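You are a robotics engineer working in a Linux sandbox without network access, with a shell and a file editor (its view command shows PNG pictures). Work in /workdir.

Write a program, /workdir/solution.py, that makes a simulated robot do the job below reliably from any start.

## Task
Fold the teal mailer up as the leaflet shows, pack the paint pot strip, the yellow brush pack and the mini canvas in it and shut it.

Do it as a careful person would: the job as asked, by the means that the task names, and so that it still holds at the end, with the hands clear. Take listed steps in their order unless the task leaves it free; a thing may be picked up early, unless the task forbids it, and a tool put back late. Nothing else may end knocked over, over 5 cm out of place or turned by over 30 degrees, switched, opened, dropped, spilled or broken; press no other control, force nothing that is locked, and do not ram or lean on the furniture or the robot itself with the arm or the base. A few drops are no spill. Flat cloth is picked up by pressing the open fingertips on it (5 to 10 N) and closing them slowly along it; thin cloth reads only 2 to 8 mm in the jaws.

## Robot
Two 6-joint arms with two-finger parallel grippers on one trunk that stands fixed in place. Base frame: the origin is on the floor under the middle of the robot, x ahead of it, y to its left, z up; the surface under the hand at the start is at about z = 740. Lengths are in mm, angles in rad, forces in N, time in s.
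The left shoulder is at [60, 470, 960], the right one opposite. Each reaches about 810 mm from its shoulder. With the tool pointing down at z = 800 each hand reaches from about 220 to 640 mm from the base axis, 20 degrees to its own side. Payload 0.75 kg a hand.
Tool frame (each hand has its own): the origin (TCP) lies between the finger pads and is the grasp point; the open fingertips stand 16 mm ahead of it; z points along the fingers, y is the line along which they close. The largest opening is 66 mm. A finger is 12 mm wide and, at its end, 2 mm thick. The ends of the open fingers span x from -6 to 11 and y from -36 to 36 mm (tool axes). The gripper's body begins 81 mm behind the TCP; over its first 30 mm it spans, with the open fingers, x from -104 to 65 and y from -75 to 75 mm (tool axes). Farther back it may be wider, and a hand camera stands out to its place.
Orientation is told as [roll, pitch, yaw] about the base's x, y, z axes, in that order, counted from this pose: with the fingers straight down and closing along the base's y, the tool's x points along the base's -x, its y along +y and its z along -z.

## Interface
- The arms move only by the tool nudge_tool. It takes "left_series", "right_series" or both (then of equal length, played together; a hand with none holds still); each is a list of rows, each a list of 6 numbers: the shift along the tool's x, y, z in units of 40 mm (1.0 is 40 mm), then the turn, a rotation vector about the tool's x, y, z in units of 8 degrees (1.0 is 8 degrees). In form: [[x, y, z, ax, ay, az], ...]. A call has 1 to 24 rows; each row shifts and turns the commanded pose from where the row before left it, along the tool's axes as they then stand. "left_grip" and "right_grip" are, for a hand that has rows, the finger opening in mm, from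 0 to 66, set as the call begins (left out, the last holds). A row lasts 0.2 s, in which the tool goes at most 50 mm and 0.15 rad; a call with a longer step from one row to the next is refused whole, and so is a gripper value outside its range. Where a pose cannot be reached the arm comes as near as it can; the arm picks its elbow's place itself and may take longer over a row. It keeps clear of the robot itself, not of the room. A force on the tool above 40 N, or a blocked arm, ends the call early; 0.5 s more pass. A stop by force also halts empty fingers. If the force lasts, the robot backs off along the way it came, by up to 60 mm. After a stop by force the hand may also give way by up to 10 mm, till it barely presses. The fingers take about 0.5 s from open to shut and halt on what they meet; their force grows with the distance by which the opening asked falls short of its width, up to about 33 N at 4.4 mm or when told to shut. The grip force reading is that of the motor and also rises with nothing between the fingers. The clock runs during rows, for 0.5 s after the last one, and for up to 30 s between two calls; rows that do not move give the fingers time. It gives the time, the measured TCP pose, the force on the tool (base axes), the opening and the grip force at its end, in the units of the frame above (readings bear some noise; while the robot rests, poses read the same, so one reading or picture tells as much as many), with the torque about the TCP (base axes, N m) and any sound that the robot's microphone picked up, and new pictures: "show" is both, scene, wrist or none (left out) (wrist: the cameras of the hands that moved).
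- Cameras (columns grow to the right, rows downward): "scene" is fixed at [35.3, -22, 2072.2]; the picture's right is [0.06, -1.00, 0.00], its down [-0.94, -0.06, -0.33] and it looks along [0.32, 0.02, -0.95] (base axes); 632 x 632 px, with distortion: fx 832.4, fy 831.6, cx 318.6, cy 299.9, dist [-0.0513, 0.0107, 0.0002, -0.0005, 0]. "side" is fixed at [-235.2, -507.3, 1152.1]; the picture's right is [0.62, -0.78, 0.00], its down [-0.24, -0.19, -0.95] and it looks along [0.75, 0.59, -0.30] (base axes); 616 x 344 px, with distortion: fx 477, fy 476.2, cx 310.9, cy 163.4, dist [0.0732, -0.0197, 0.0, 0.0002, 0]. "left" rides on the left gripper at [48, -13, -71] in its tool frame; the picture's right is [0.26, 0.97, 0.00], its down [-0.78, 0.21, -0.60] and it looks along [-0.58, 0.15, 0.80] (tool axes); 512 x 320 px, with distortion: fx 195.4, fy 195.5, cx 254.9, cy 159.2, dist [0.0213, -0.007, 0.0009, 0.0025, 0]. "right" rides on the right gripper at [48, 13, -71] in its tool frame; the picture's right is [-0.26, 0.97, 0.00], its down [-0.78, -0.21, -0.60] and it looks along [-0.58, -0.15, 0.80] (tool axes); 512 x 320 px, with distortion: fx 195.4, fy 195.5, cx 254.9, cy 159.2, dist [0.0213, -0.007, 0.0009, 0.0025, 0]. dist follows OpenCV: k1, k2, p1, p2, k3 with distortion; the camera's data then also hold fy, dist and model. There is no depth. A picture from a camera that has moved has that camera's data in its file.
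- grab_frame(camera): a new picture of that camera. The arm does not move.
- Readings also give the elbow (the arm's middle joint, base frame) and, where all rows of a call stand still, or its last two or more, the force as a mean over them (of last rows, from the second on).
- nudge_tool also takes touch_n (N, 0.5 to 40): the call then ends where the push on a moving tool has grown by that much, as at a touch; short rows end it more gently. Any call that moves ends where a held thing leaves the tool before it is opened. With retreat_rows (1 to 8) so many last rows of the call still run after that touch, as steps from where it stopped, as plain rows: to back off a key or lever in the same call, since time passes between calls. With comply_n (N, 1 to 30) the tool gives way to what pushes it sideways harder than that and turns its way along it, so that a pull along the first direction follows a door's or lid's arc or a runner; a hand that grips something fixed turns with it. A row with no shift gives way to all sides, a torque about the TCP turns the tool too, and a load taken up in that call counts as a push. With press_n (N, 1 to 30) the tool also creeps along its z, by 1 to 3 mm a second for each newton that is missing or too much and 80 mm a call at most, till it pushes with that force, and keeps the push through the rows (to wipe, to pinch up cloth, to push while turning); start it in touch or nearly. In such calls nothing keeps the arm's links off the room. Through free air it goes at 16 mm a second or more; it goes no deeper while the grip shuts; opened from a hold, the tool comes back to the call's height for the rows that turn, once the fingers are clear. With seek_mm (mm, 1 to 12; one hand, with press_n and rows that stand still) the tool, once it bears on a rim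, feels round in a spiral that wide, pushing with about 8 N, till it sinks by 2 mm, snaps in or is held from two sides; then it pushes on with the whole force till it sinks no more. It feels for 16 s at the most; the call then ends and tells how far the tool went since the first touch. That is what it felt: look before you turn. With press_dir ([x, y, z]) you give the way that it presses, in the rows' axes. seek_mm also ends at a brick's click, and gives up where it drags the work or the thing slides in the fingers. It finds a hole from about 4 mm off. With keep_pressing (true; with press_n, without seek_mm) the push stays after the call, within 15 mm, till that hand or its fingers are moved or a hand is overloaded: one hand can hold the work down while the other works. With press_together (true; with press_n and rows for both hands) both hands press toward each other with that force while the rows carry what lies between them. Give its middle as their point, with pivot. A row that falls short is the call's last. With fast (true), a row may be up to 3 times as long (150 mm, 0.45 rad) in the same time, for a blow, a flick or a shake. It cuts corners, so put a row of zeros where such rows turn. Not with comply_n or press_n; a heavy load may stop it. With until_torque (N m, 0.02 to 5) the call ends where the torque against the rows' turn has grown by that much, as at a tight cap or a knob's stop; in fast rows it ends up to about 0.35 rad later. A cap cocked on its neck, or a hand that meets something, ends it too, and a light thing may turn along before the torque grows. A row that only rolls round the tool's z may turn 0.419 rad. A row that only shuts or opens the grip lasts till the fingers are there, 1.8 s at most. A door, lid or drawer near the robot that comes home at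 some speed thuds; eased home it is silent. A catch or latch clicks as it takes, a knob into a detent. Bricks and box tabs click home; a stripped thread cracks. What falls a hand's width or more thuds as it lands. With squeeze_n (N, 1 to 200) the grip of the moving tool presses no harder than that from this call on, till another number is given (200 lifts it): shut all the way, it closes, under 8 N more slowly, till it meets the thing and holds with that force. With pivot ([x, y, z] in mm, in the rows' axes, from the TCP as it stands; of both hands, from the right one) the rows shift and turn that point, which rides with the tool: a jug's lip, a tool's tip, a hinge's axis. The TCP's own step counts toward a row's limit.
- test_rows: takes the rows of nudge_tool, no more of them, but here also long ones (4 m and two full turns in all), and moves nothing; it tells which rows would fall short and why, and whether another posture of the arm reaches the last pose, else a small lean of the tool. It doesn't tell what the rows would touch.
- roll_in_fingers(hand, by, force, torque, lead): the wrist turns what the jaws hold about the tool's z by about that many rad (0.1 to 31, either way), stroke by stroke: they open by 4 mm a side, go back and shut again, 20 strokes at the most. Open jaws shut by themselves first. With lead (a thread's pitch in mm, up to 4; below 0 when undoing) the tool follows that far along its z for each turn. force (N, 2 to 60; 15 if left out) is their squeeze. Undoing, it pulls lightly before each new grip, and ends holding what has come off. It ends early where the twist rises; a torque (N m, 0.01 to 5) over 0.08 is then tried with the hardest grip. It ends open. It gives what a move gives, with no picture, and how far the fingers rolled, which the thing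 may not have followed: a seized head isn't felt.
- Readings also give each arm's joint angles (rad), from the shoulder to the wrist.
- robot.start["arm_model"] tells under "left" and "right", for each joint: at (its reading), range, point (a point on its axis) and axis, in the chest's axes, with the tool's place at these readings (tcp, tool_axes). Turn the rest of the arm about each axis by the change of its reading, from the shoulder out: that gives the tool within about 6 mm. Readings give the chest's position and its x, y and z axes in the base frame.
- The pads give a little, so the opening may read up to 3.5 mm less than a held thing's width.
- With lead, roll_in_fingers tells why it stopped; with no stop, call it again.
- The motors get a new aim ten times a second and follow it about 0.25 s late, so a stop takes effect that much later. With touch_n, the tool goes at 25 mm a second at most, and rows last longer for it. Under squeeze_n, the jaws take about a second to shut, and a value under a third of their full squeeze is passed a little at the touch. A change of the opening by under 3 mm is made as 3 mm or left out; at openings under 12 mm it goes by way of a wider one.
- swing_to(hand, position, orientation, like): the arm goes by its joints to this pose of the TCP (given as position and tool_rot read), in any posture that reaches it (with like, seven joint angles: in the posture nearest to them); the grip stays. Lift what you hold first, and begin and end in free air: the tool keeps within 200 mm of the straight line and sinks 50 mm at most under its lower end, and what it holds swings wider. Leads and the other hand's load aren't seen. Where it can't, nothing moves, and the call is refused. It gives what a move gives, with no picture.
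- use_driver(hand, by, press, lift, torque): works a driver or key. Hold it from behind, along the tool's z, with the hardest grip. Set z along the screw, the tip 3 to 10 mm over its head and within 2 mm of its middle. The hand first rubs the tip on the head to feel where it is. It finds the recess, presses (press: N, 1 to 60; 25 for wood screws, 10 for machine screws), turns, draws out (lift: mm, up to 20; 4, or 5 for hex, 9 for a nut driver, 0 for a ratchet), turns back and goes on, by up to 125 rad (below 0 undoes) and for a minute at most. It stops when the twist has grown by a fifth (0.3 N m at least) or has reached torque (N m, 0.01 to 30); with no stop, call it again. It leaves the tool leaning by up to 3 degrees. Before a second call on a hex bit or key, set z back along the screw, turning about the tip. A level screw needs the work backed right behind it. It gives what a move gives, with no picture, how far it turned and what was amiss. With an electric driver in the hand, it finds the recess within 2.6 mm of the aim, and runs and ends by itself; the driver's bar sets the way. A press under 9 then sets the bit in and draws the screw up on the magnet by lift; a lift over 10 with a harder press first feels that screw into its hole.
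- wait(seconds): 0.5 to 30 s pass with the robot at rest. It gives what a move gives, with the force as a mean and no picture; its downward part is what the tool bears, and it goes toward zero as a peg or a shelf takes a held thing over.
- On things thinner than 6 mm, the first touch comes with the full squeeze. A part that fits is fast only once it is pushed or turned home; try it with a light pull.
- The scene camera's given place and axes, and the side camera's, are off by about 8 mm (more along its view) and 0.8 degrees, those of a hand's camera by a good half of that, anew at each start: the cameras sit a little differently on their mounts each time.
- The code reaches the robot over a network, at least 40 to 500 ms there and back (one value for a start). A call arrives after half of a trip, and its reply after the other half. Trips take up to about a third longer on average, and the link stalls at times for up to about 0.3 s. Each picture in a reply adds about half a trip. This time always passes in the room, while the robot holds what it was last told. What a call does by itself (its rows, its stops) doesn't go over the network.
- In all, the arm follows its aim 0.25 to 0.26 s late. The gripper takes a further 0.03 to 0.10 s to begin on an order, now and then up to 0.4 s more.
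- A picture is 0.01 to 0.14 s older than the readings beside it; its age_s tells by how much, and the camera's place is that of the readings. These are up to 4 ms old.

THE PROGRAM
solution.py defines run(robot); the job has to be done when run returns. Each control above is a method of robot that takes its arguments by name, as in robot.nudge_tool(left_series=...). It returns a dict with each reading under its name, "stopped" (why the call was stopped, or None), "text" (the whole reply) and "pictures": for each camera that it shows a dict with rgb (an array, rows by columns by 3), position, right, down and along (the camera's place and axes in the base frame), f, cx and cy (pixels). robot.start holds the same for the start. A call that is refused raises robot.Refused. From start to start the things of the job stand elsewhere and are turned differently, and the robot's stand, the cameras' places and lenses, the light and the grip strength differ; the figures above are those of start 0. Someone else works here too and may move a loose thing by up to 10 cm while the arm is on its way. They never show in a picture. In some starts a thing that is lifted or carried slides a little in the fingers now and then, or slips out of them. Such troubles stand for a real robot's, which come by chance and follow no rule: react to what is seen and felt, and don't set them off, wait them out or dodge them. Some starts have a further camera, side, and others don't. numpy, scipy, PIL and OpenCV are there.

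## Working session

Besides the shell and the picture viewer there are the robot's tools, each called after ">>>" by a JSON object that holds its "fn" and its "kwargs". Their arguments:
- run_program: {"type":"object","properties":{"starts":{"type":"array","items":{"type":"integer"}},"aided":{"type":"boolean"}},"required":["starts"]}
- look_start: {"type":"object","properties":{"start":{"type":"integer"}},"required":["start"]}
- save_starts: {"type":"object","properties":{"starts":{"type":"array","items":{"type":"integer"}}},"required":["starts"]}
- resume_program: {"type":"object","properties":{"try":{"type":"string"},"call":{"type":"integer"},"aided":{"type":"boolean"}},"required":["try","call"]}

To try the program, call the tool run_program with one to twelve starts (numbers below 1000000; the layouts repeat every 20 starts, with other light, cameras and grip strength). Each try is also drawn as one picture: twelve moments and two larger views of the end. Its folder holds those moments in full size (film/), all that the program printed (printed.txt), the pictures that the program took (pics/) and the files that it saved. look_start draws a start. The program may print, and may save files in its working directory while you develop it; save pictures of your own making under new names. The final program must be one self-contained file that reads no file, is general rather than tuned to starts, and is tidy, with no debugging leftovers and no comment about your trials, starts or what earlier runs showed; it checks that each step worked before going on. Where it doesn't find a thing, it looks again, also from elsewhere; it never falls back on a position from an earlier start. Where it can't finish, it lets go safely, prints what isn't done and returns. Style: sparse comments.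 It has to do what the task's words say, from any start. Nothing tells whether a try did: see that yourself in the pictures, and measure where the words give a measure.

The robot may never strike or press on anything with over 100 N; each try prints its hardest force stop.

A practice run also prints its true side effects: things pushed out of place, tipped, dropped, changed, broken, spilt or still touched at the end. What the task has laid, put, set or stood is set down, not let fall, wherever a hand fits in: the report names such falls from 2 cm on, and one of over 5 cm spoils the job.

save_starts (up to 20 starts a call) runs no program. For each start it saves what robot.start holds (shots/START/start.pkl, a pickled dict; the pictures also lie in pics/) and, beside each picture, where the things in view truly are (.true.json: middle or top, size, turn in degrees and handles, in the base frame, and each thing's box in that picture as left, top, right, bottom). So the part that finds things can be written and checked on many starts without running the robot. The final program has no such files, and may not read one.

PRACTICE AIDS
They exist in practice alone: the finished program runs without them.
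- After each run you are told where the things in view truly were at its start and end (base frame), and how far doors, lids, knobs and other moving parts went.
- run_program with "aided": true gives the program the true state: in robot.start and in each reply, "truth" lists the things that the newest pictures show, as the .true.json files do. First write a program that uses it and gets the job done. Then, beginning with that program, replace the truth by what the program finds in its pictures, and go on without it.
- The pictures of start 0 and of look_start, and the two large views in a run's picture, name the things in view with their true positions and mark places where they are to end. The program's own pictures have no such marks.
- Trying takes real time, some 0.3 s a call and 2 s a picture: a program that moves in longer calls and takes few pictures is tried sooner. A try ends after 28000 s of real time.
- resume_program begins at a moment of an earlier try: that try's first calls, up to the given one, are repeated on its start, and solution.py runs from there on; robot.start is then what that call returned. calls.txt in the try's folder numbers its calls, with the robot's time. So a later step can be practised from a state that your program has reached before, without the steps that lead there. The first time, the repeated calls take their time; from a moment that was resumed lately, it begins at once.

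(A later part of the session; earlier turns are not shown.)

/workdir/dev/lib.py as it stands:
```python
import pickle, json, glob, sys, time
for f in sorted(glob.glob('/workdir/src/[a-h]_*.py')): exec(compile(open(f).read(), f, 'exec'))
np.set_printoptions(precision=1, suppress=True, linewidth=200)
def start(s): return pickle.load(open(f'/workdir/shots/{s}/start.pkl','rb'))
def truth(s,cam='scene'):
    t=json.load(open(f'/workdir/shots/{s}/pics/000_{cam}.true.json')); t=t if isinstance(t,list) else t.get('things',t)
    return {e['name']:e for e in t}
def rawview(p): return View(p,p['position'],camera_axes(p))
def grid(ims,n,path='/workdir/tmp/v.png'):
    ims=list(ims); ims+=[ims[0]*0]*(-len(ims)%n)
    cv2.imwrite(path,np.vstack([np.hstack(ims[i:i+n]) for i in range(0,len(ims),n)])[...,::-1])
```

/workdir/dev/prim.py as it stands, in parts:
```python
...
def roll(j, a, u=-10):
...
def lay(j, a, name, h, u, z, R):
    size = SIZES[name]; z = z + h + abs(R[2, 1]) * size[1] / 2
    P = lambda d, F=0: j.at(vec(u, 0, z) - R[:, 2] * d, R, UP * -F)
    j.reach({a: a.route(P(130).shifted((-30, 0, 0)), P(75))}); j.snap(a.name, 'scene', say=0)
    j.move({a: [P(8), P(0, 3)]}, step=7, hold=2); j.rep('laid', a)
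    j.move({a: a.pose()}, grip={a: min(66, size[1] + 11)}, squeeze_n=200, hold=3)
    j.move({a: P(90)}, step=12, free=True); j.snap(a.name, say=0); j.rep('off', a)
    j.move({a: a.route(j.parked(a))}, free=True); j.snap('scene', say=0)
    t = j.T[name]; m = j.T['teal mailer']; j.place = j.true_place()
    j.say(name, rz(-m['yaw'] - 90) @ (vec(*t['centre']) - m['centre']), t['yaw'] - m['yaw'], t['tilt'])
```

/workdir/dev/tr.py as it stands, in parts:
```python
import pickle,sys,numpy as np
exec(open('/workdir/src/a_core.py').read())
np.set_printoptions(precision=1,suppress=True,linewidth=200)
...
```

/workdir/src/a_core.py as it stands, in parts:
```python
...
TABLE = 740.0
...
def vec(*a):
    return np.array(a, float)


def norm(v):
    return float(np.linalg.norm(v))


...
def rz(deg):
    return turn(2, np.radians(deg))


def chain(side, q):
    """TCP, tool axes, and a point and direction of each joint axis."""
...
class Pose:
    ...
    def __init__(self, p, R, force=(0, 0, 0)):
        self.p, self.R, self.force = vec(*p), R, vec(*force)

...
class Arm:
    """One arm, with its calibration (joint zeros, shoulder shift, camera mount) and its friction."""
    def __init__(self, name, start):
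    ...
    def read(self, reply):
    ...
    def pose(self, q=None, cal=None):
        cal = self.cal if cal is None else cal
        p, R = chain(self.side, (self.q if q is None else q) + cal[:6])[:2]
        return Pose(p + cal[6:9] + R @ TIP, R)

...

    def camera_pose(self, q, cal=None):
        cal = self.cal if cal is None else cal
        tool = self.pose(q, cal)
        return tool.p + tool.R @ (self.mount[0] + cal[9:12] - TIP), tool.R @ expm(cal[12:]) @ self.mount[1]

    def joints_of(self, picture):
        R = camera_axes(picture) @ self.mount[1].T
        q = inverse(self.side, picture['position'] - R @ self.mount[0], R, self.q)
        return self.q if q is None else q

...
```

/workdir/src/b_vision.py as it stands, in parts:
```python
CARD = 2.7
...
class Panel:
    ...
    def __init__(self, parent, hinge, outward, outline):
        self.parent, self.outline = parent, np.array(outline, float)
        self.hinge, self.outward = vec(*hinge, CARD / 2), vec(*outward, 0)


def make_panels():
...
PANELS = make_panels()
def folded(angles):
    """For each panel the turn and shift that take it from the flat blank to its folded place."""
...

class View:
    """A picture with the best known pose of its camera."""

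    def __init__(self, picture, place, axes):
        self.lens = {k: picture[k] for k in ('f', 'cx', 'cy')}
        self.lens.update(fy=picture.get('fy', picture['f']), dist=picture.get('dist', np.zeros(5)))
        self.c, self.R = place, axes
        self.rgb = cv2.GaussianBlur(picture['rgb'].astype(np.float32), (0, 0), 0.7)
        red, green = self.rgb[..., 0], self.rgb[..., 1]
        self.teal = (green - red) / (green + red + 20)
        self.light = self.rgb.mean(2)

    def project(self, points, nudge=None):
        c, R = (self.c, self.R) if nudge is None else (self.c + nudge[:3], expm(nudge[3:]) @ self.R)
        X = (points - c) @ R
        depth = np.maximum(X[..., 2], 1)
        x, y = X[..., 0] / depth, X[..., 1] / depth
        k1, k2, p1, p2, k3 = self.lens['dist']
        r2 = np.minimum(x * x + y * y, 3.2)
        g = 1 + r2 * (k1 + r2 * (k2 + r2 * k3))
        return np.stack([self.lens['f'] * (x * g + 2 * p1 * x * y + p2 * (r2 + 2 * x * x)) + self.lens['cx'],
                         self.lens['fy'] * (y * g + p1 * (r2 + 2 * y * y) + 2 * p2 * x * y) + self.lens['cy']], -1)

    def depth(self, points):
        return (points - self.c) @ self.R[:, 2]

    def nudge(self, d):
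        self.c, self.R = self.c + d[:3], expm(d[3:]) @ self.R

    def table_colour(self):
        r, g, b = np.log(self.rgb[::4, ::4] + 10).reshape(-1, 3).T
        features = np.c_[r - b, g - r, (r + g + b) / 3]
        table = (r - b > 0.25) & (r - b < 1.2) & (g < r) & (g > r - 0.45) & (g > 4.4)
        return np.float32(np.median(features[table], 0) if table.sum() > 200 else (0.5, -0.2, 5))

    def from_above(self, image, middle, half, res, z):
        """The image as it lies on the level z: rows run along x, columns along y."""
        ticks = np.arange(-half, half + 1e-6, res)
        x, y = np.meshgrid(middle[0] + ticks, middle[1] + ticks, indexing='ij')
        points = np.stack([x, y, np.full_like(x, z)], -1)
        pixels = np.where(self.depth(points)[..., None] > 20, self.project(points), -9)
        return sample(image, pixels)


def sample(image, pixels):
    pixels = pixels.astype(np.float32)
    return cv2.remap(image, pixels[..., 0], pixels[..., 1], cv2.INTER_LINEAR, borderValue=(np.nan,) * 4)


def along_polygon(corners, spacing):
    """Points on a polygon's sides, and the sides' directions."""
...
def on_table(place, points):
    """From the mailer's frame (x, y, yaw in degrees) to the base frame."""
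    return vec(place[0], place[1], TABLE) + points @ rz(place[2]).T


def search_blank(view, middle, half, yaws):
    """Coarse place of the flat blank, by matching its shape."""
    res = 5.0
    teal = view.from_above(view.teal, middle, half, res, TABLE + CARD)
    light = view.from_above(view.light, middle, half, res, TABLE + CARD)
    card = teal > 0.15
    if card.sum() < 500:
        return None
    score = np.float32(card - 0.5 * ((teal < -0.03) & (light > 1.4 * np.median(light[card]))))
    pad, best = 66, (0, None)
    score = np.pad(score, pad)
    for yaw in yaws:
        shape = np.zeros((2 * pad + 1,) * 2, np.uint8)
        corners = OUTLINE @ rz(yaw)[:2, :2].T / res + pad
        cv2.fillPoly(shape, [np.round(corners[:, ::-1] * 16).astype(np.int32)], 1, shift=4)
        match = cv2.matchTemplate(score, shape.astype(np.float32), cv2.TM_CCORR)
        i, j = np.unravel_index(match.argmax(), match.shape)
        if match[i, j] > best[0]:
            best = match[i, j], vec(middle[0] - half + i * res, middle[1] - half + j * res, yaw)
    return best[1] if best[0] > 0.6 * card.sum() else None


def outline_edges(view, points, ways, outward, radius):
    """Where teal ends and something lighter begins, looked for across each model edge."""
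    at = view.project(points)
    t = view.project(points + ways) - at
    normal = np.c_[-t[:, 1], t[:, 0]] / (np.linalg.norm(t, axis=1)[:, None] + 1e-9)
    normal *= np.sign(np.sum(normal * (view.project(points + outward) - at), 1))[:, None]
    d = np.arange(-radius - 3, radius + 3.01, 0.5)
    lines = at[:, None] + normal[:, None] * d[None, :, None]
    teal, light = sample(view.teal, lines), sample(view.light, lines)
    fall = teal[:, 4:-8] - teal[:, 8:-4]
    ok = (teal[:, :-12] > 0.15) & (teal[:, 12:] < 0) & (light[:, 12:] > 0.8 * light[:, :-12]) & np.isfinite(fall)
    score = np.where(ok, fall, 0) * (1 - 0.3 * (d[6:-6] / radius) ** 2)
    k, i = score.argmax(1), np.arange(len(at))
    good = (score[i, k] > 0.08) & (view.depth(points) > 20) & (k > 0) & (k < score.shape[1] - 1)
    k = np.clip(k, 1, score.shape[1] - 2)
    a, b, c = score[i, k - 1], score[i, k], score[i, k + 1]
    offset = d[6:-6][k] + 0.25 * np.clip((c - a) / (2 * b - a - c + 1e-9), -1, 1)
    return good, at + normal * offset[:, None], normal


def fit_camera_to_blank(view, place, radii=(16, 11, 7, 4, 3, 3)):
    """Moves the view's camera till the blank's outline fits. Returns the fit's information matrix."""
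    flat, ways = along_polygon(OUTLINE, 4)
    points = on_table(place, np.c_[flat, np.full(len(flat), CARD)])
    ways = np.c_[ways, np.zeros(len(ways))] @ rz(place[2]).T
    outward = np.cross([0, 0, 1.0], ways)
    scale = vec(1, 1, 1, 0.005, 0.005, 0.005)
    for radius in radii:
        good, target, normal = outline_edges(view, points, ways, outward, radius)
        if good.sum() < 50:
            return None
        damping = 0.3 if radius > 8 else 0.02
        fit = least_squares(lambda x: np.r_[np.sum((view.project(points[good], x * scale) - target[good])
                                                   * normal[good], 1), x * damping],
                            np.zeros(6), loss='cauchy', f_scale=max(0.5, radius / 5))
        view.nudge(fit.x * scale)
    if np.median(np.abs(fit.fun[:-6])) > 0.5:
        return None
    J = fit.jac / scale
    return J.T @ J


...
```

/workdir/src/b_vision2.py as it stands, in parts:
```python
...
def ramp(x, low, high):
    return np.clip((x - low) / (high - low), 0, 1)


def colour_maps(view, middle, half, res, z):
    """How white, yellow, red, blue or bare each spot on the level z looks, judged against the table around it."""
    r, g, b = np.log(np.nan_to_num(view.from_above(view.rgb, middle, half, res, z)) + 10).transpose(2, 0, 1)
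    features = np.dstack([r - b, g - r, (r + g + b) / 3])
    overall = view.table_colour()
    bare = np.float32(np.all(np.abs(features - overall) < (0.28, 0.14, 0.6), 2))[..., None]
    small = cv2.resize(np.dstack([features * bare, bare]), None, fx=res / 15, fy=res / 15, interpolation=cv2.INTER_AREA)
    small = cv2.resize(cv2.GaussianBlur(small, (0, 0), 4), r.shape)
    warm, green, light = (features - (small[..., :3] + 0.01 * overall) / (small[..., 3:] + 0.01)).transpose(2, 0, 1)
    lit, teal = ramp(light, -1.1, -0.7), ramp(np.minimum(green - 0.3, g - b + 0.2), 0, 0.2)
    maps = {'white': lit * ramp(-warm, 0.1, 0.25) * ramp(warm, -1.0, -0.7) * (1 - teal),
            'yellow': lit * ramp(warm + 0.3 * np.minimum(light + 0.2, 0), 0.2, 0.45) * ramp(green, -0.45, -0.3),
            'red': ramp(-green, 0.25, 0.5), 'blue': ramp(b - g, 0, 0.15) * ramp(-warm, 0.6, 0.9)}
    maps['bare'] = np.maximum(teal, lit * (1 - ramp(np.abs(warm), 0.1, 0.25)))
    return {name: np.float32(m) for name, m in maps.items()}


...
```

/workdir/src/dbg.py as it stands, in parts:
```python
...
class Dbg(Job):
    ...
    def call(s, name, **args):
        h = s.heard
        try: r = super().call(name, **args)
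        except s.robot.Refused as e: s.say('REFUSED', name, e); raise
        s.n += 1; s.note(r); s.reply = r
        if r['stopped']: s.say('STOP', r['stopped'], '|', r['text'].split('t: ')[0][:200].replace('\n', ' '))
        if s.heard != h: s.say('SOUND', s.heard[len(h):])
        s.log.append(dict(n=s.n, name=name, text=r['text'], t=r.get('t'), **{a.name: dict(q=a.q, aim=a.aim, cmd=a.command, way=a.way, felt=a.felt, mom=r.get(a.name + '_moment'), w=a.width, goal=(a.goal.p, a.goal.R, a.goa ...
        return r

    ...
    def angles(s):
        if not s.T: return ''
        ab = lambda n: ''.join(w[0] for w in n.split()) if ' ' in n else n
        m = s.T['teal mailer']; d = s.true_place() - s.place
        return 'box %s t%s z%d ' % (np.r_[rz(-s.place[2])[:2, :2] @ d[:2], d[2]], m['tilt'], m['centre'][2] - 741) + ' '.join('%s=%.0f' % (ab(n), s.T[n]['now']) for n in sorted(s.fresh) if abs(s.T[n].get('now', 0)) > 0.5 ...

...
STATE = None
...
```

```bash
cd /workdir && ls runs | tail -20 && ls runs/059_start16 runs/059_start16/pics runs/058_start16/pics | head -80 && cat dev/dry.py dev/hand.py
```

```text
043_start13
043_start18
043_start36
043_start7
044_start16
045_start16
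046_start16
047_start16
048_start16
049_start16
050_start16
051_start16
052_start16
053_start16
054_start16
055_start16
056_start16
057_start16
058_start16
059_start16
runs/058_start16/pics:
477_scene.json
477_scene.png
483_left.json
483_left.png
484_left.json
484_left.png
484_right.json
484_right.png
485_left.json
485_left.png
485_right.json
485_right.png
486_left.json
486_left.png
486_right.json
486_right.png
487_left.json
487_left.png
487_right.json
487_right.png
488_left.json
488_left.png
488_right.json
488_right.png
490_scene.json
490_scene.png
491_left.json
491_left.png
491_right.json
491_right.png
493_scene.json
493_scene.png
496_scene.json
496_scene.png
498_scene.json
498_scene.png
500_scene.json
500_scene.png
502_scene.json
502_scene.png
504_scene.json
504_scene.png
507_scene.json
507_scene.png
509_scene.json
509_scene.png
512_scene.json
512_scene.png
516_scene.json
516_scene.png
517_side.json
517_side.png

runs/059_start16:
calls.txt
film
film.png
lines.txt
log.pkl
pics
printed.txt
solution.py

runs/059_start16/pics:
369_side.json
369_side.png
371_left.json
371_left.png
378_left.json
378_left.png
381_left.json
381_left.png
382_scene.json
382_scene.png
386_left.json
386_left.png
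388_scene.json
388_scene.png
390_right.json
import sys
exec(open('/workdir/solution.py').read()); exec(open('/workdir/dev/hand.py').read())
class Rb: pass
class Dry(Dbg):
    """Kinematic dry run: prints the tightest clearances and wrist angles of each move."""
    def __init__(s,place):
        rb=Rb(); rb.start=pickle.load(open('/workdir/shots/16/start.pkl','rb')); super().__init__(rb)
        s.place=vec(*place); s.fold=dict(Dry.fold); s.watch=('lid','left lid wing','right lid wing','tuck flap'); s.trace={a:[] for a in s.arms}; s.verbose=False; s.limit=12; s.T=dict(Dry.T)
        for a in s.arms:
            def rt(pose,near,a=a,f=a.row_to):
                q,row=f(pose,near); s.trace[a].append((pose,q)); return q,row
            a.row_to=rt
    def calibrate(s):
        for a in s.arms: s.swing(a,s.parked(a))
    def true_place(s): return s.place
    def checkpoint(s,t): pass
    def swing(s,a,pose): a.q=a.solve(pose) if pose else a.q; a.restart(a.q); a.lost=False
    def rep(s,tag,*a): pass
    def snap(s,*a,**k): pass
    def call(s,name,**k):
        s.n+=1
        if name=='nudge_tool':
            line=[f for f in traceback.extract_stack() if f.name not in('call','move','reach')][-1]
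            worst={};msg=''
            w0={a:a.width for a in s.arms}
            for a in s.arms: a.width=k.get(a.name+'_grip',a.width)
            N=max(map(len,s.trace.values()))
            for i in sorted(set(range(N-1,-1,-3))):
                for n,d in clearances({a:s.trace[a][i][0] if s.trace[a] else a.goal for a in s.arms},{a:a.width for a in s.arms},s.place,s.fold or None).items():
                    if s.fold and n[0:2] in('L.','R.') and n.split('/')[1] in PANELS and not n.split('/')[1] in s.watch: continue
                    if not (n[2]=='f' and n.endswith('table') and d>-2): worst[n]=min(d,worst.get(n,1e9))
            for a in s.arms:
                if s.trace[a]:
                    Q=np.degrees([a.q]+[q for p,q in s.trace[a]]); a.q=s.trace[a][-1][1]
                    if np.abs(Q[:,4]).min()<15 or np.abs(np.diff(Q,axis=0)).max()>14 or Q[:,2].min()<32 or np.abs(Q[:,[3,5]]).max()>160: msg+=' %s J5min %.0f jump %.0f elbow %.0f J46 %.0f'%(a.name,np.abs(Q[:,4]).min(),np.abs(np.diff(Q,axis=0)).max(),Q[:,2].min(),np.abs(Q[:,[3,5]]).max())
                s.trace[a]=[]
            bad=sorted((d,n) for n,d in worst.items() if d<s.limit)[:3]
            if bad or msg: print(s.n,line.name,line.lineno,' '.join('%s %.0f'%(n,d) for d,n in bad),msg)
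        return {'stopped':None,'text':'','pictures':{}}
Dry.fold=eval(sys.argv[2]) if len(sys.argv)>2 else {}
Dry.T={k:dict(now=75) for k in ("front wall","back wall")}
if __name__=='__main__':
    for pl in eval(sys.argv[1]) if len(sys.argv)>1 else [(350,-20,-3)]:
        j=Dry(pl); j.calibrate()
        try: experiment(j); print('done',pl,j.n)
        except Failed as e: print(j.n,e,[(f.name,f.lineno) for f in traceback.extract_tb(e.__traceback__)][1:])
from scipy.spatial import ConvexHull
def boxpts(x0,x1,y0,y1,z0,z1): return np.array([[x,y,z] for x in (x0,x1) for y in (y0,y1) for z in (z0,z1)],float)
def hand_parts(side,w):
    P={}
    for s in (1,-1):
        P['f%+d'%s]=np.array([[x,s*(w/2+y),z] for z,xs,ys in ((16,(-3,9),(0,2)),(-44,(-24,27),(0,23)),(-81,(-24,27),(0,26))) for x in xs for y in ys],float)
    P['rail']=boxpts(-25,25,-75,75,-95,-78)
    P['d405']=boxpts(-106,-55,-22,22,-150,-100)
    P['mount']=boxpts(-60,0,-15,15,-150,-120)
    P['cam']=boxpts(42,65,-13*side-9,-13*side+9,-90,-68)
    P['wrist']=boxpts(-28,28,-28,28,-228,-95)
    return P
_C={}
def hand_geo(side,w):
    k=side,round(w)
    if k not in _C:
        G={}
        for n,P in hand_parts(side,round(w)).items():
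            h=ConvexHull(P); E={tuple(sorted((s[i],s[(i+1)%3]))) for s in h.simplices for i in range(3)}
            G[n]=(np.concatenate([np.linspace(P[a],P[b],max(2,int(norm(P[a]-P[b])/6))) for a,b in E]),h.equations)
        _C[k]=G
    return _C[k]
def clearances(poses,widths,place=None,angles=None):
    """poses: {arm: Pose}; returns {label: distance}"""
    out={};W={}
    for a,ps in poses.items():
        o=ps.p-ps.R@TIP; W[a]={n:(o+P@ps.R.T,E,o,ps.R) for n,(P,E) in hand_geo(a.side,widths[a]).items()}
        for n,(P,E,o,R) in W[a].items():
            L=a.name[0].upper()+'.'+n
            out[L+'/table']=P[:,2].min()-TABLE
            out[L+'/stand']=np.maximum(P[:,0]-175,P[:,2]-833).min()
            if angles is not None:
                for pn,S in panel_points(place,angles).items():
                    X=(S-o)@R; out[L+'/'+pn]=(X@E[:,:3].T+E[:,3]).max(1).min()-1.35
    if len(W)==2:
        A,B=W.values()
        for n,(P,E,o,R) in A.items():
            for m,(P2,E2,o2,R2) in B.items():
                out['L.%s/R.%s'%(n,m)]=min((((P-o2)@R2)@E2[:,:3].T+E2[:,3]).max(1).min(),(((P2-o)@R)@E[:,:3].T+E[:,3]).max(1).min())
    return out
_PP={}
def panel_points(place,angles):
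    if not _PP:
        for n,p in PANELS.items():
            poly=p.outline; lo,hi=poly.min(0),poly.max(0)
            g=np.array([(u,v) for u in np.arange(lo[0],hi[0],5) for v in np.arange(lo[1],hi[1],5) if cv2.pointPolygonTest(poly.astype(np.float32),(u,v),False)>0]).reshape(-1,2)
            g=np.r_[g,along_polygon(poly,2)[0]]; _PP[n]=np.c_[g,np.full(len(g),1.35)]
    F=folded(angles)
    return {n:on_table(place,P@F[n][0].T+F[n][1]) for n,P in _PP.items()}
```

View /workdir/start0/pics/000_scene.png

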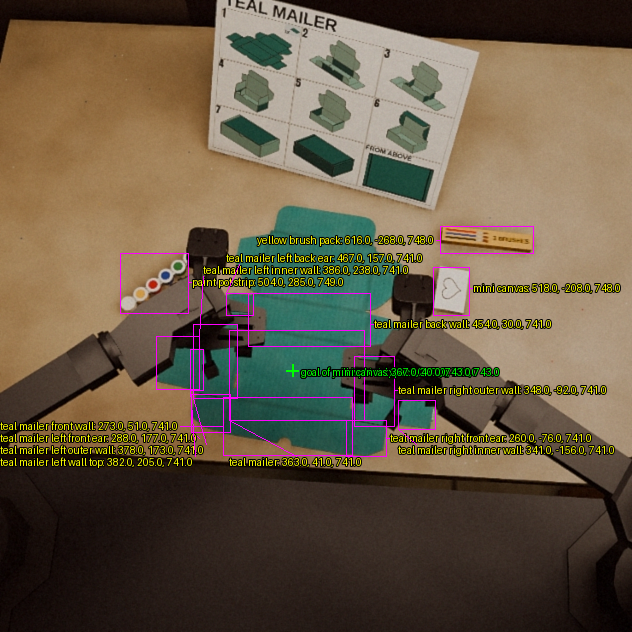

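```bash
cd /workdir && cat > dev/logs.py <<'E'
exec(open('/workdir/dev/lib.py').read())
import zlib, base64
def mounts(s=16):
    st=start(s); return {h:Arm(h,st) for h in ('left','right')}
def views(run, cams=('scene','left','right')):
    s=int(run.split('start')[1]); log=pickle.load(open(f'/workdir/runs/{run}/log.pkl','rb'))
    arms=mounts(s if s<20 else 16)
    T={}
    for e in log:
        for t in e['truth'] or []: T[t['name'].replace('teal mailer ','')]=t
        for cam,p in (e['pictures'] or {}).items():
            if cam not in cams: continue
            if cam=='scene': v=rawview(p); v.nudge(e['scene_fix'])
            else:
                a=arms[cam]; a.cal=e[cam]['cal']; a.q=e[cam]['q']; v=View(p,*a.camera_pose(a.joints_of(p)))
            v.raw=p['rgb']; v.cam=cam; v.n=e['n']; v.T=dict(T); v.place=e['place']; v.e=e
            yield v
def crop(v,place,half=300,size=300):
    c=v.project(on_table(place,vec(0,0,60))); r=half*v.lens['f']/v.depth(on_table(place,vec(0,0,60)))
    M=np.float32([[size/2/r,0,size/2-c[0]*size/2/r],[0,size/2/r,size/2-c[1]*size/2/r]])
    return cv2.warpAffine(v.raw,M,(size,size)),M
E
python3 - <<'E'
exec(open('/workdir/dev/logs.py').read())
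ims=[]
for run in ['046_start16','048_start16','051_start16','053_start16','056_start16','058_start16']:
    vs=list(views(run,('scene',)))
    print(run,[v.n for v in vs])
    for v in (vs[0],vs[-1]):
        im,_=crop(v,v.place); cv2.putText(im,run[:3]+'/%d'%v.n,(3,14),0,.5,(255,255,0)); ims.append(im)
grid(ims,4)
E
```

```text
046_start16 [119, 168, 203]
048_start16 [176, 204]
051_start16 [207, 236]
053_start16 [271, 307]
056_start16 [385, 408]
058_start16 [421, 424, 427, 429, 431, 433, 435, 438, 440, 443, 447]
```

View /workdir/tmp/v.png

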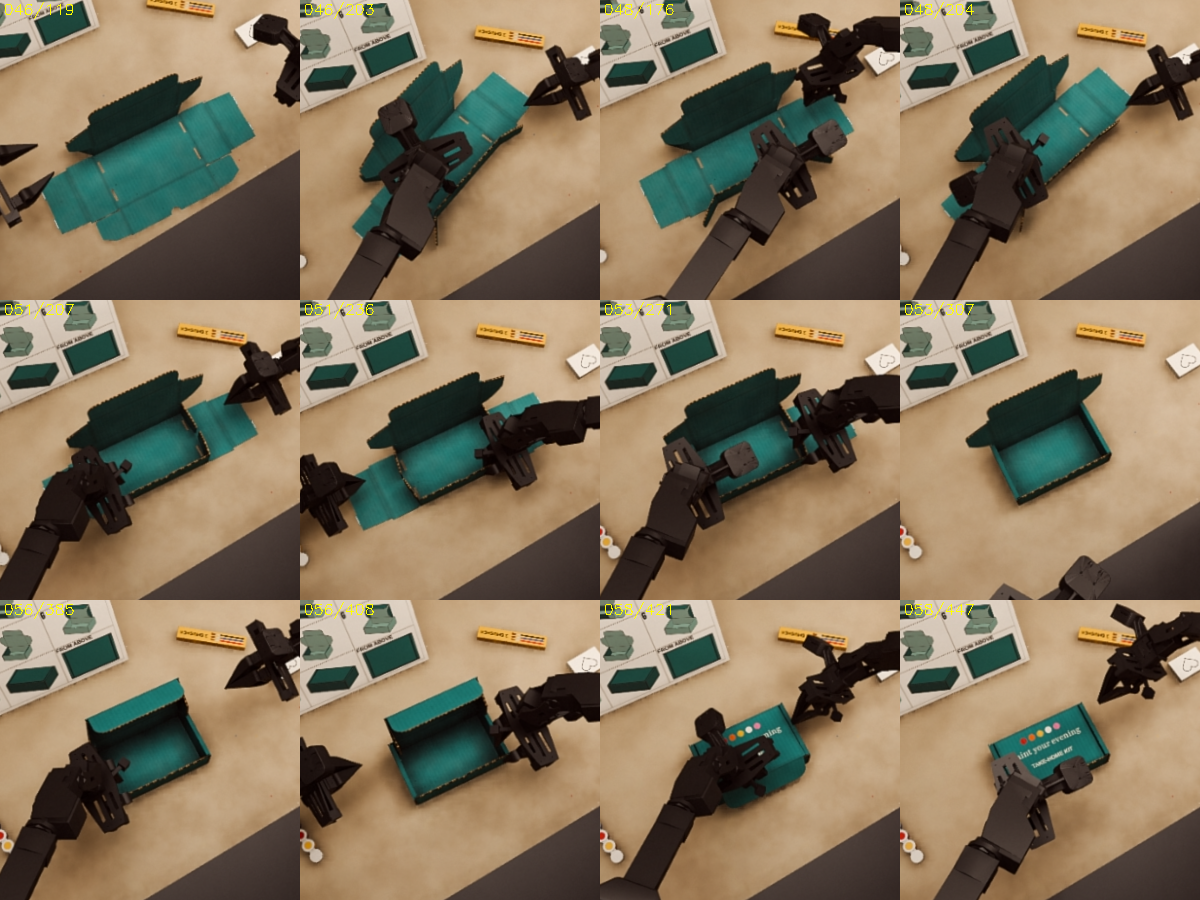

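```bash
cd /workdir && python3 - <<'E'
s=open('src/b_vision.py').read()
old=s[s.index("def outline_edges("):s.index("def fit_camera_to_blank(")]
new='''def edge_normals(view, points, ways):
    at = view.project(points)
    t = view.project(points + ways) - at
    return at, np.c_[-t[:, 1], t[:, 0]] / (np.linalg.norm(t, axis=1)[:, None] + 1e-9)


def teal_edges(view, at, normal, radius):
    """Where teal ends and something lighter begins, looked for along each outward normal."""
    d = np.arange(-radius - 3, radius + 3.01, 0.5)
    lines = at[:, None] + normal[:, None] * d[None, :, None]
    teal, light = sample(view.teal, lines), sample(view.light, lines)
    fall = teal[:, 4:-8] - teal[:, 8:-4]
    ok = (teal[:, :-12] > 0.15) & (teal[:, 12:] < 0) & (light[:, 12:] > 0.8 * light[:, :-12]) & np.isfinite(fall)
    score = np.where(ok, fall, 0) * (1 - 0.3 * (d[6:-6] / radius) ** 2)
    k, i = score.argmax(1), np.arange(len(at))
    good = (score[i, k] > 0.08) & (k > 0) & (k < score.shape[1] - 1)
    k = np.clip(k, 1, score.shape[1] - 2)
    a, b, c = score[i, k - 1], score[i, k], score[i, k + 1]
    offset = d[6:-6][k] + 0.25 * np.clip((c - a) / (2 * b - a - c + 1e-9), -1, 1)
    return good, at + normal * offset[:, None]


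'''
s=s.replace(old,new)
s=s.replace('''        good, target, normal = outline_edges(view, points, ways, outward, radius)
''','''        at, normal = edge_normals(view, points, ways)
        normal *= np.sign(np.sum(normal * (view.project(points + outward) - at), 1))[:, None]
        good, target = teal_edges(view, at, normal, radius)
        good &= view.depth(points) > 20
''')
s=s.replace('''        self.light = self.rgb.mean(2)
''','''        self.light = self.rgb.mean(2)
        self.table = self.table_colour()
        warm, _, light = (colour_features(self.rgb) - self.table).transpose(2, 0, 1)
        backdrop = (self.teal < 0.03) & (((warm > -0.17) & (light > -0.95)) | (light > -0.2))
        self.card = np.float32(self.teal > 0.12) - backdrop
''')
old=s[s.index("    def table_colour("):s.index("    def from_above(")]
s=s.replace(old,'''    def table_colour(self):
        features = colour_features(self.rgb[::4, ::4]).reshape(-1, 3)
        warm, green, light = features.T
        table = (warm > 0.25) & (warm < 1.2) & (green < 0) & (green > -0.45) & (light > 4.4)
        return np.float32(np.median(features[table], 0) if table.sum() > 200 else (0.5, -0.2, 5))

''')
s=s.replace('''class View:''','''def colour_features(rgb):
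    """Red over blue, green over red and brightness, as logarithms."""
    r, g, b = np.log(rgb + 10).transpose(2, 0, 1)
    return np.dstack([r - b, g - r, (r + g + b) / 3])


class View:''')
open('src/b_vision.py','w').write(s)
s=open('src/b_vision2.py').read()
s=s.replace('''    r, g, b = np.log(np.nan_to_num(view.from_above(view.rgb, middle, half, res, z)) + 10).transpose(2, 0, 1)
    features = np.dstack([r - b, g - r, (r + g + b) / 3])
    overall = view.table_colour()
''','''    features = colour_features(np.nan_to_num(view.from_above(view.rgb, middle, half, res, z)))
    overall, green_over_blue = view.table, features[..., 0] + features[..., 1]
''').replace("GaussianBlur(small, (0, 0), 4), r.shape)","GaussianBlur(small, (0, 0), 4), bare.shape[:2])").replace("g - b + 0.2","green_over_blue + 0.2").replace("ramp(b - g, 0, 0.15)","ramp(-green_over_blue, 0, 0.15)")
open('src/b_vision2.py','w').write(s)
E
cat > src/b_vision1.py <<'E'


HINGES = [name for name, panel in PANELS.items() if panel.parent]
PANEL_EDGES = {name: [np.c_[a, np.zeros(len(a))] for a in along_polygon(panel.outline, 5)]
               for name, panel in PANELS.items()}


def faces(view, place, angles):
    """For each panel the turn and shift that take its outline to the face that the camera sees."""
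    M, out = rz(place[2]), {}
    for name, (R, t) in folded(angles).items():
        R, t = M @ R, vec(place[0], place[1], TABLE) + M @ t
        out[name] = R, t + R[:, 2] * CARD * ((view.c - t) @ R[:, 2] > 0)
    return out


def silhouette(view, place, angles):
    mask = np.zeros(view.card.shape, np.uint8)
    for name, (R, t) in faces(view, place, angles).items():
        corners = PANELS[name].corners @ R[:, :2].T + t
        if view.depth(corners).min() > 20:
            cv2.fillPoly(mask, [np.int32(np.clip(view.project(corners), -9000, 9000) * 16)], 1, shift=4)
    return mask


def overlap(views, place, angles):
    """Teal area within the model's silhouette, less the area of backdrop within it, in square mm."""
    return sum(view.card[silhouette(view, place, angles) > 0].sum() * view.mm_per_pixel(place) ** 2 for view in views)


def search_mailer(view, place, angles, reach, spread):
    """Coarse place of the part-folded mailer, by matching its silhouette."""
    res, pad, z = 5.0, 68, TABLE + 20
    n = int(reach / res)
    card = np.nan_to_num(view.from_above(view.card, place, (n + pad) * res, res, z))
    best = 0, place
    for yaw in place[2] + np.arange(-spread, spread + 1, 3):
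        shape = view.from_above(np.float32(silhouette(view, vec(*place[:2], yaw), angles)), place, pad * res, res, z)
        match = cv2.matchTemplate(card, np.nan_to_num(shape), cv2.TM_CCORR)
        i, j = np.unravel_index(match.argmax(), match.shape)
        if match[i, j] > best[0]:
            best = match[i, j], vec(place[0] + (i - n) * res, place[1] + (j - n) * res, yaw)
    return best[1]


def silhouette_edges(view, place, angles, radius):
    """For each panel: those of its points that lie on the silhouette, where they are seen, and the normals there."""
    mask = np.float32(cv2.morphologyEx(silhouette(view, place, angles), cv2.MORPH_CLOSE, np.ones((5, 5))))
    found = {}
    for name, (R, t) in faces(view, place, angles).items():
        points, ways = PANEL_EDGES[name]
        at, normal = edge_normals(view, points @ R.T + t, ways @ R.T)
        behind, ahead = sample(mask, np.stack([at - 2.5 * normal, at + 2.5 * normal]))
        normal *= np.sign(np.nan_to_num(behind - ahead))[:, None]
        good, target = teal_edges(view, at, normal, max(3, round(radius / view.mm_per_pixel(place))))
        good &= (np.abs(behind - ahead) > 0.9) & (view.depth(points @ R.T + t) > 20)
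        good &= sample(view.card, (target + 3 * normal)[None])[0] < -0.5
        if good.any():
            found[name] = points[good], target[good], normal[good]
    return found


def fit_mailer(views, place, angles, radii=(14, 9, 6, 4)):
    """Place and hinge angles that fit the silhouette's edges, and the number of edge points that agree."""
    mean = np.r_[place, [angles[name] for name in HINGES]]
    sigma = np.r_[20, 20, 10, [4 if angles[name] else 1 for name in HINGES]]
    z, agreeing = np.zeros(len(mean)), 0

    def state(z):
        x = mean + z * sigma
        return x[:3], dict(zip(HINGES, x[3:]))

    def errors(z):
        out = [z]
        for view, found in zip(views, edges):
            frames = faces(view, *state(z))
            if found:
                points = np.concatenate([e[0] @ frames[name][0].T + frames[name][1] for name, e in found.items()])
                target, normal = (np.concatenate([e[k] for e in found.values()]) for k in (1, 2))
                e = np.sum((view.project(points) - target) * normal, 1) * view.mm_per_pixel(place) / 1.5
                out.append(e / (1 + e * e / (radius / 4) ** 2) ** 0.35)
        return np.concatenate(out)

    for radius in radii:
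        edges = [silhouette_edges(view, *state(z), radius) for view in views]
        fit = least_squares(errors, z, method='lm', xtol=1e-2, ftol=1e-3, max_nfev=200)
        z, agreeing = fit.x, np.sum(np.abs(fit.fun[len(z):]) < 1)
    return state(z) + (agreeing,)
E
python3 - <<'E'
s=open('/workdir/src/b_vision.py').read()
s=s.replace('''        self.parent, self.outline = parent, np.array(outline, float)
''','''        self.parent, self.outline = parent, np.array(outline, float)
        self.corners = np.concatenate([np.linspace(a, b, int(norm(b - a) / 60) + 1, endpoint=False)
                                       for a, b in zip(self.outline, np.roll(self.outline, -1, 0))])
''')
s=s.replace('''    def nudge(self, d):''','''    def mm_per_pixel(self, place):
        return norm(self.c - vec(place[0], place[1], TABLE + 30)) / self.lens['f']

    def nudge(self, d):''')
open('/workdir/src/b_vision.py','w').write(s)
E
cat > tmp/t1.py <<'E'
exec(open('/workdir/dev/logs.py').read())
exec(open('/workdir/runs/053_start16/state_tray.txt').read()); fix=pickle.loads(zlib.decompress(base64.b64decode(STATE)))['job']['fix']
def tp(T):
    m=T['teal mailer']; p=vec(*m['centre'][:2],(m['yaw']+270)%360-180)
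    return vec(*(rz(fix[2])[:2,:2]@p[:2]+fix[:2]),p[2]+fix[2])
rng=np.random.default_rng(0); ims=[]; T0={}
for run in ['046_start16','048_start16','051_start16','053_start16','056_start16','058_start16']:
    for v in list(views(run,('scene',)))[:4]:
        T0.update(v.T); P=tp(T0); A={n:T0[n]['now'] if n in T0 else 0 for n in HINGES}
        A0={n:(a+rng.normal()*4 if abs(a)>3 else 0) for n,a in A.items()}
        t=time.time()
        p=search_mailer(v,P+rng.normal(size=3)*(30,30,6),A0,130,21); p=search_mailer(v,p,A0,20,3)
        p2,a2,n=fit_mailer([v],p,A0)
        print(run[:3],v.n,p-P,p2-P,n,'%.1fs'%(time.time()-t),' '.join('%s %.0f'%(''.join(w[0] for w in k.split()),a2[k]-A[k]) for k in HINGES if abs(a2[k]-A[k])>3))
        im,M=crop(v,P); m=cv2.warpAffine(silhouette(v,p2,a2)*255,M,(300,300))>127
        cs,_=cv2.findContours(np.uint8(m),cv2.RETR_LIST,cv2.CHAIN_APPROX_NONE); cv2.drawContours(im,cs,-1,(255,0,255),1); ims.append(im)
grid(ims[:12],4)
E
python3 tmp/t1.py
```

```text
046 119 [-1.1  0.8 -1.2] [ 0.4 -0.3 -0.4] 273 0.2s 
046 168 [-2.4 -2.  -0.3] [ 1.5 -0.2 -0.3] 212 0.2s fw 4 lfe -3 rfe -9
046 203 [ 7.1  2.8 -1.5] [0.1 0.1 0.4] 170 0.2s lfe 4 lbe -5
048 176 [-3.6  0.7 -0.9] [ 1.7 -0.6  0.3] 186 0.2s fw -4 lbe -4
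048 204 [ 7.9  0.6 -0.3] [ 1.4  0.3 -0.1] 222 0.2s lfe 6 lbe -5 rfe 7
051 207 [16.3  1.9 -0.4] [0.9 0.2 0.5] 121 0.3s fw 8 lfe 5
051 236 [-0.1  2.2  0.5] [ 0.4 -0.5  0.2] 148 0.2s llw -4 rfe 7
053 271 [13.1  1.5 -3. ] [17.6 -3.5 -1. ] 57 0.2s fw 5 bw 6 lfe -9 lwt 4 llw 8 rfe -5
053 307 [-2.1 -2.5  0.2] [ 7.3  1.  -0.8] 301 0.2s lbe -5 lwt 4 llw 4 rfe -3 rbe 7 rwt 8
056 385 [-1.7 -2.3  1.2] [ 0.6 -0.3 -0.1] 153 0.2s lfe -6 low 4 liw -4 llw 5 rfe -10 rbe -9 rwt -7
056 408 [-0.9  3.7 -1.4] [-2.2  1.  -0.7] 238 0.2s tf 11 lbe -5 lwt 4 liw 4 llw 4 rfe -6 rwt -5
058 421 [ 5.9 -2.6 -1.7] [ 4.3 -2.2  0.1] 157 0.2s bw 4 lfe 6 lbe 5 low -3 lwt 6 riw -7
058 424 [-4.6 -0.6 -0.5] [1.3 0.2 0.1] 295 0.2s lwt -6 liw -10 rwt 8
058 427 [ 0.7 -3.3 -0.9] [ 1.6 -4.8 -0. ] 155 0.2s fw 4 low -6 lwt 6 liw -8 row 5
058 429 [-4.3 -0.1 -1.8] [-8.5  1.1 -0.3] 210 0.2s fw -3 bw -9 tf 4 lbe -5 lwt -7 rbe -5 rwt -6 rlw 3
```

View /workdir/tmp/v.png

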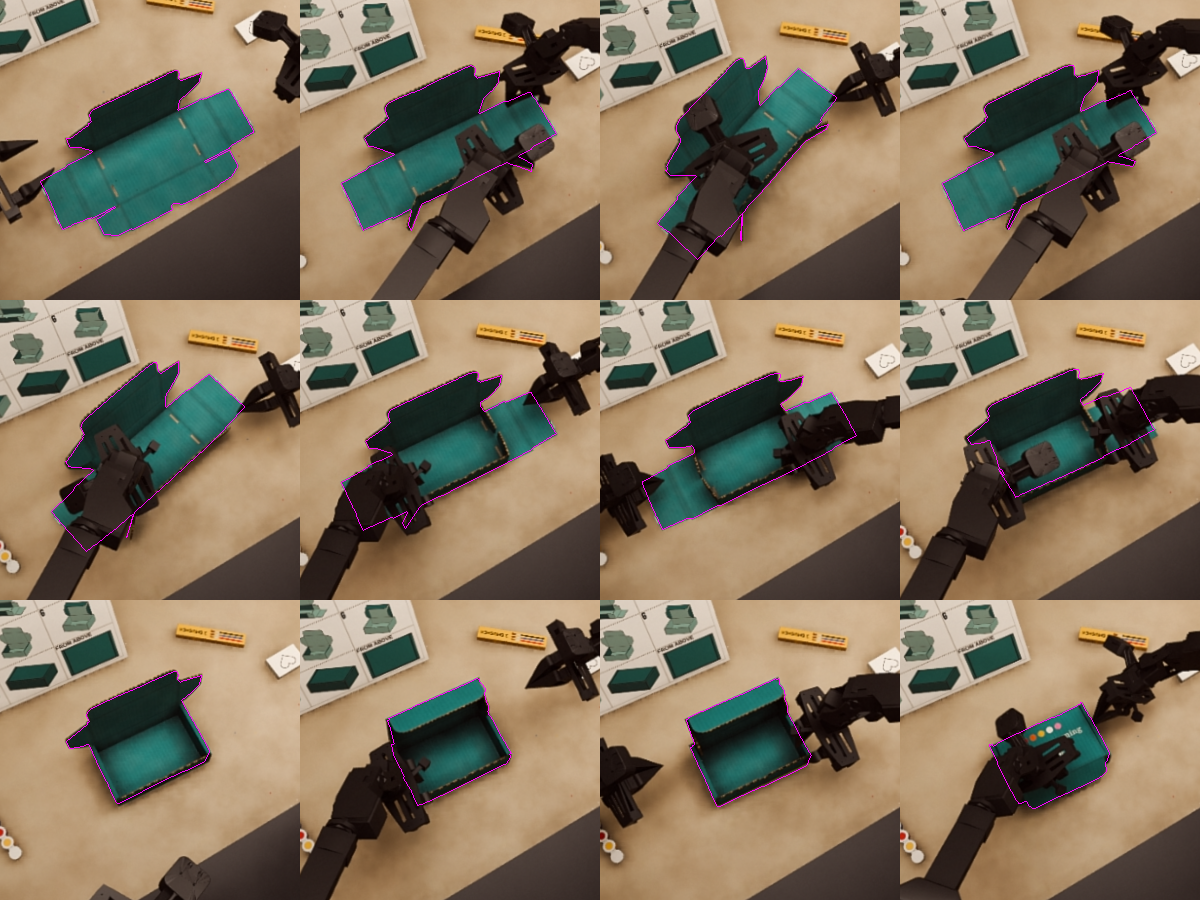

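```bash
cd /workdir && python3 - <<'E'
s=open('src/b_vision.py').read()
old=s[s.index("def teal_edges("):s.index("def fit_camera_to_blank(")]
new='''def card_edges(view, at, normal, radius):
    """Where the card ends and the backdrop begins, looked for along each outward normal."""
    d = np.arange(-radius - 3, radius + 3.01, 0.5)
    lines = at[:, None] + normal[:, None] * d[None, :, None]
    red, card = sample(view.rgb, lines)[..., 0], sample(view.card, lines)
    rise = (red[:, 8:-4] - red[:, 4:-8]) / (np.maximum(red[:, 12:], red[:, 8:-4]) + 60)
    ok = (card[:, :-12] > 0.05) & (card[:, 12:] < -0.5)
    score = np.nan_to_num(rise) * (1 - 0.3 * (d[6:-6] / radius) ** 2)
    k, i = np.clip((score * ok).argmax(1), 1, score.shape[1] - 2), np.arange(len(at))
    a, b, c = score[i, k - 1], score[i, k], score[i, k + 1]
    offset = d[6:-6][k] + 0.25 * np.clip((c - a) / (2 * b - a - c + 1e-9), -1, 1)
    return ok[i, k] & (b > 0.08) & (b >= np.maximum(a, c)), at + normal * offset[:, None]


'''
s=s.replace(old,new).replace('teal_edges','card_edges')
old=s[s.index("        red, green = self.rgb"):s.index("    def project(")]
s=s.replace(old,'''        self.table = self.table_colour()
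        warm, _, light = (colour_features(self.rgb) - self.table).transpose(2, 0, 1)
        teal = (self.rgb[..., 1] - self.rgb[..., 0]) / (self.rgb[..., 1] + self.rgb[..., 0] + 20)
        backdrop = (teal < 0.03) & (((warm > -0.17) & (light > -1.1)) | (light > -0.2))
        self.card = np.float32(np.where(teal > 0.12, 1, np.where(backdrop, -1, 0.1 * (light < -1.4))))

    def hide(self, balls):
        """Leaves out what lies behind these balls."""
        hidden = np.zeros(self.card.shape, np.uint8)
        for middle, radius in balls:
            if self.depth(middle) > 1.2 * radius:
                cv2.circle(hidden, tuple(int(x) for x in np.clip(self.project(middle), -9000, 9000)),
                           int(self.lens['f'] * radius / self.depth(middle)), 1, -1)
        self.card[hidden > 0], self.rgb[hidden > 0] = 0, 0

''')
s=s.replace("    def __init__(self, picture, place, axes):","    def __init__(self, picture, place, axes):")
s=s.replace('''    """A picture with the best known pose of its camera."""''','''    """A picture with the best known pose of its camera. card is 1 on teal, -1 on the backdrop and near 0 elsewhere."""''')
old=s[s.index("    teal = view.from_above(view.teal"):s.index("    for yaw in yaws:\n        shape = np.zeros")]
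s=s.replace(old,'''    card = np.nan_to_num(view.from_above(view.card, middle, half, res, TABLE + CARD))
    area, pad, best = np.sum(card > 0.5), 66, (0, None)
    score = np.pad(np.where(card < 0, card / 2, card * (card > 0.5)), pad)
''').replace("best[0] > 0.6 * card.sum() else","best[0] > max(0.6 * area, 400) else")
open('src/b_vision.py','w').write(s)
s=open('src/b_vision1.py').read()
s=s.replace('teal_edges','card_edges').replace("        good &= sample(view.card, (target + 3 * normal)[None])[0] < -0.5\n","")
open('src/b_vision1.py','w').write(s)
s=open('src/a_core.py').read()
s=s.replace('''    def camera_pose(self''','''    def balls(self):
        """Middles and radii of balls that cover the arm."""
        tool, joints = self.pose(), chain(self.side, self.q + self.cal[:6])[2] + self.cal[6:9]
        hand = [((-80, 0, -140), 45), ((52, 0, -95), 20), ((0, 0, -130), 45), ((0, 0, -175), 45)]
        for s in (1, -1):
            hand += [((0, s * 55, -102), 32)]
            hand += [((0, s * (self.width / 2 + d * 0.15), -d), 5 + d * 0.3) for d in (2, 10, 20, 35, 52, 75)]
        return [(tool.p + tool.R @ p, r) for p, r in hand] + \\
            [(p, 55) for k in (1, 2) for p in np.linspace(joints[k], joints[k + 1], 8)]

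    def camera_pose(self''')
open('src/a_core.py','w').write(s)
s=open('dev/logs.py').read()
s=s.replace("            v.raw=","            for h,a in arms.items(): a.cal=e[h]['cal']; a.q=e[h]['q']; a.width=e[h]['w']; v.hide(a.balls())\n            v.raw=")
open('dev/logs.py','w').write(s)
E
sed -i 's/im,M=crop(v,P); m=/im,M=crop(v,P); im[cv2.warpAffine(v.rgb.sum(2),M,(300,300))==0,2]=160; m=/' tmp/t1.py; python3 tmp/t1.py
```

```text
046 119 [-1.1  0.8 -1.2] [-0.9  0.7 -0.5] 272 0.2s 
046 168 [-2.4 -2.  -0.3] [ 1.4  0.8 -0.3] 173 0.2s fw 4 lfe -5 rfe -9 rbe 4
046 203 [ 7.1  2.8 -1.5] [ 0.3 -0.   0.3] 170 0.2s lfe 4
048 176 [-3.6  0.7 -0.9] [2.  0.3 0.3] 169 0.2s fw -4 rbe 4
048 204 [ 7.9  0.6 -0.3] [ 2.5  0.6 -0.5] 171 0.3s fw -7 lfe 6 rfe 9
051 207 [16.3 -3.1 -3.4] [0.3 0.3 0.4] 215 0.2s fw 9 lfe 5 lbe 5
051 236 [-10.1   2.2  -2.5] [-0.2  1.2  0.4] 231 0.2s fw 3 rfe 7 rbe -3
053 271 [13.1  1.5  0. ] [ 0.2  0.6 -0.4] 148 0.2s fw 6 lfe -9 lwt 4 rfe -5 rbe -4
053 307 [-2.1 -2.5  0.2] [ 0.1  2.2 -0.4] 461 0.2s fw -10 lbe -5 lwt 4 rbe 7 row -5 rwt 8
056 385 [-1.7 -2.3  4.2] [ 0.   1.  -0.2] 269 0.2s fw -11 lfe -6 low 4 liw -4 llw -4 rfe -10 rbe -12 row -3 rwt -7 rlw -5
056 408 [-0.9 -1.3  1.6] [ 0.4  2.1 -0.3] 385 0.2s fw 3 tf 7 lbe -6 lwt 3 liw 4 rfe -6 row -4 rwt -5 rlw -5
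058 421 [ 0.9 -2.6  4.3] [ 0.1 -6.3  0.4] 140 0.2s l 3 tf -5 lfe 6 lbe 5 low -9 lwt 5 row 4 riw -8
058 424 [-4.6 -0.6 -0.5] [0.6 3.7 0.5] 299 0.2s fw -3 l -5 tf -12 lbe -6 liw -10 row -6 rwt 9 rlw -6
058 427 [ 0.7 -3.3 -0.9] [-0.4  3.4  0.1] 301 0.2s fw 6 l -5 lwt 7 liw -8 rbe -15 row -5
058 429 [-4.3 -0.1 -1.8] [-0.4  1.9  0. ] 296 0.2s fw -3 bw -3 l -10 tf 4 lbe -5 lwt -7 row -4 rwt -6 rlw 3
```

View /workdir/tmp/v.png

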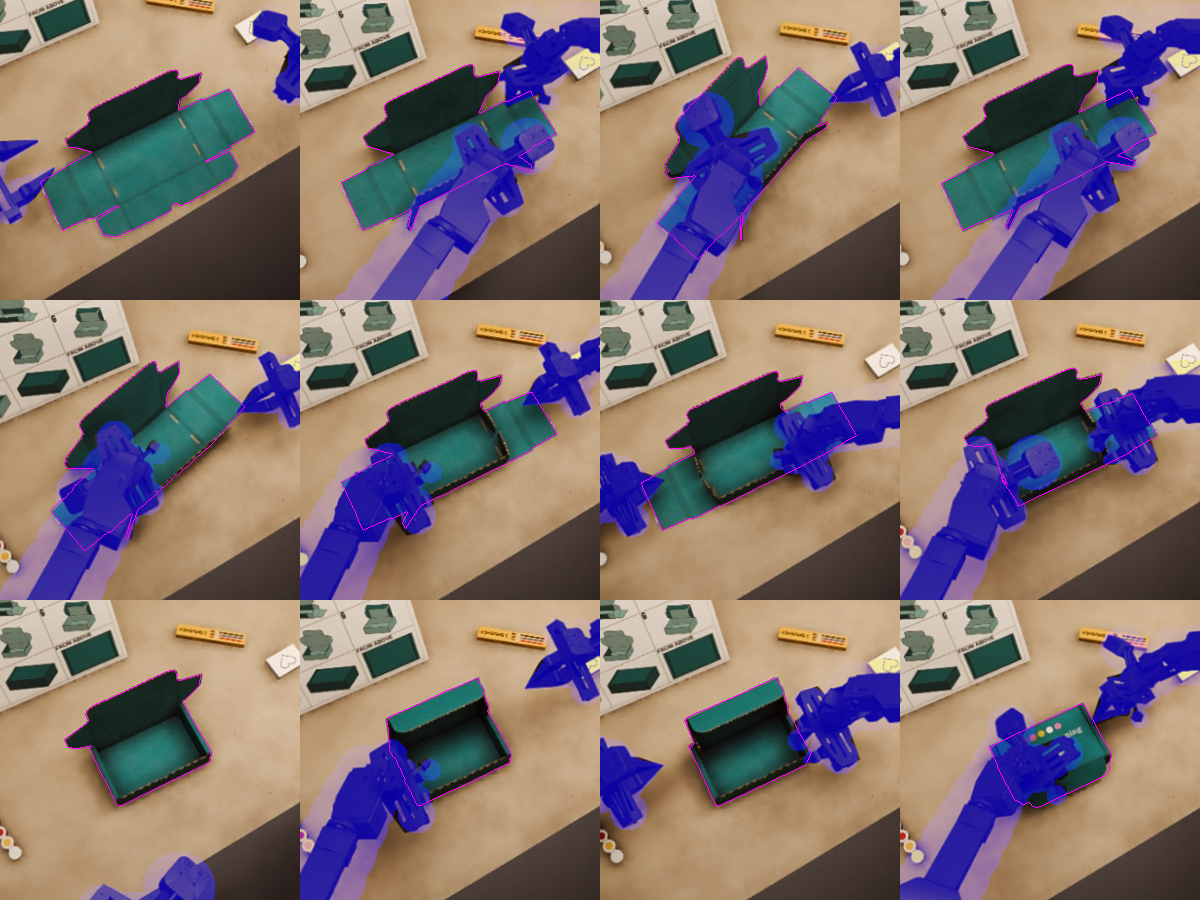

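```bash
cd /workdir && python3 - <<'E'
exec(open('/workdir/dev/logs.py').read())
ims=[]
for v in views('059_start16',('left','right')):
    im=v.raw.copy(); im[v.rgb.sum(2)==0,2]=140; im=cv2.resize(im,(400,250)); cv2.putText(im,'%s %d'%(v.cam,v.n),(3,14),0,.5,(255,255,0)); ims.append(im)
grid(ims,3)
E
```

```text
(no output)
```

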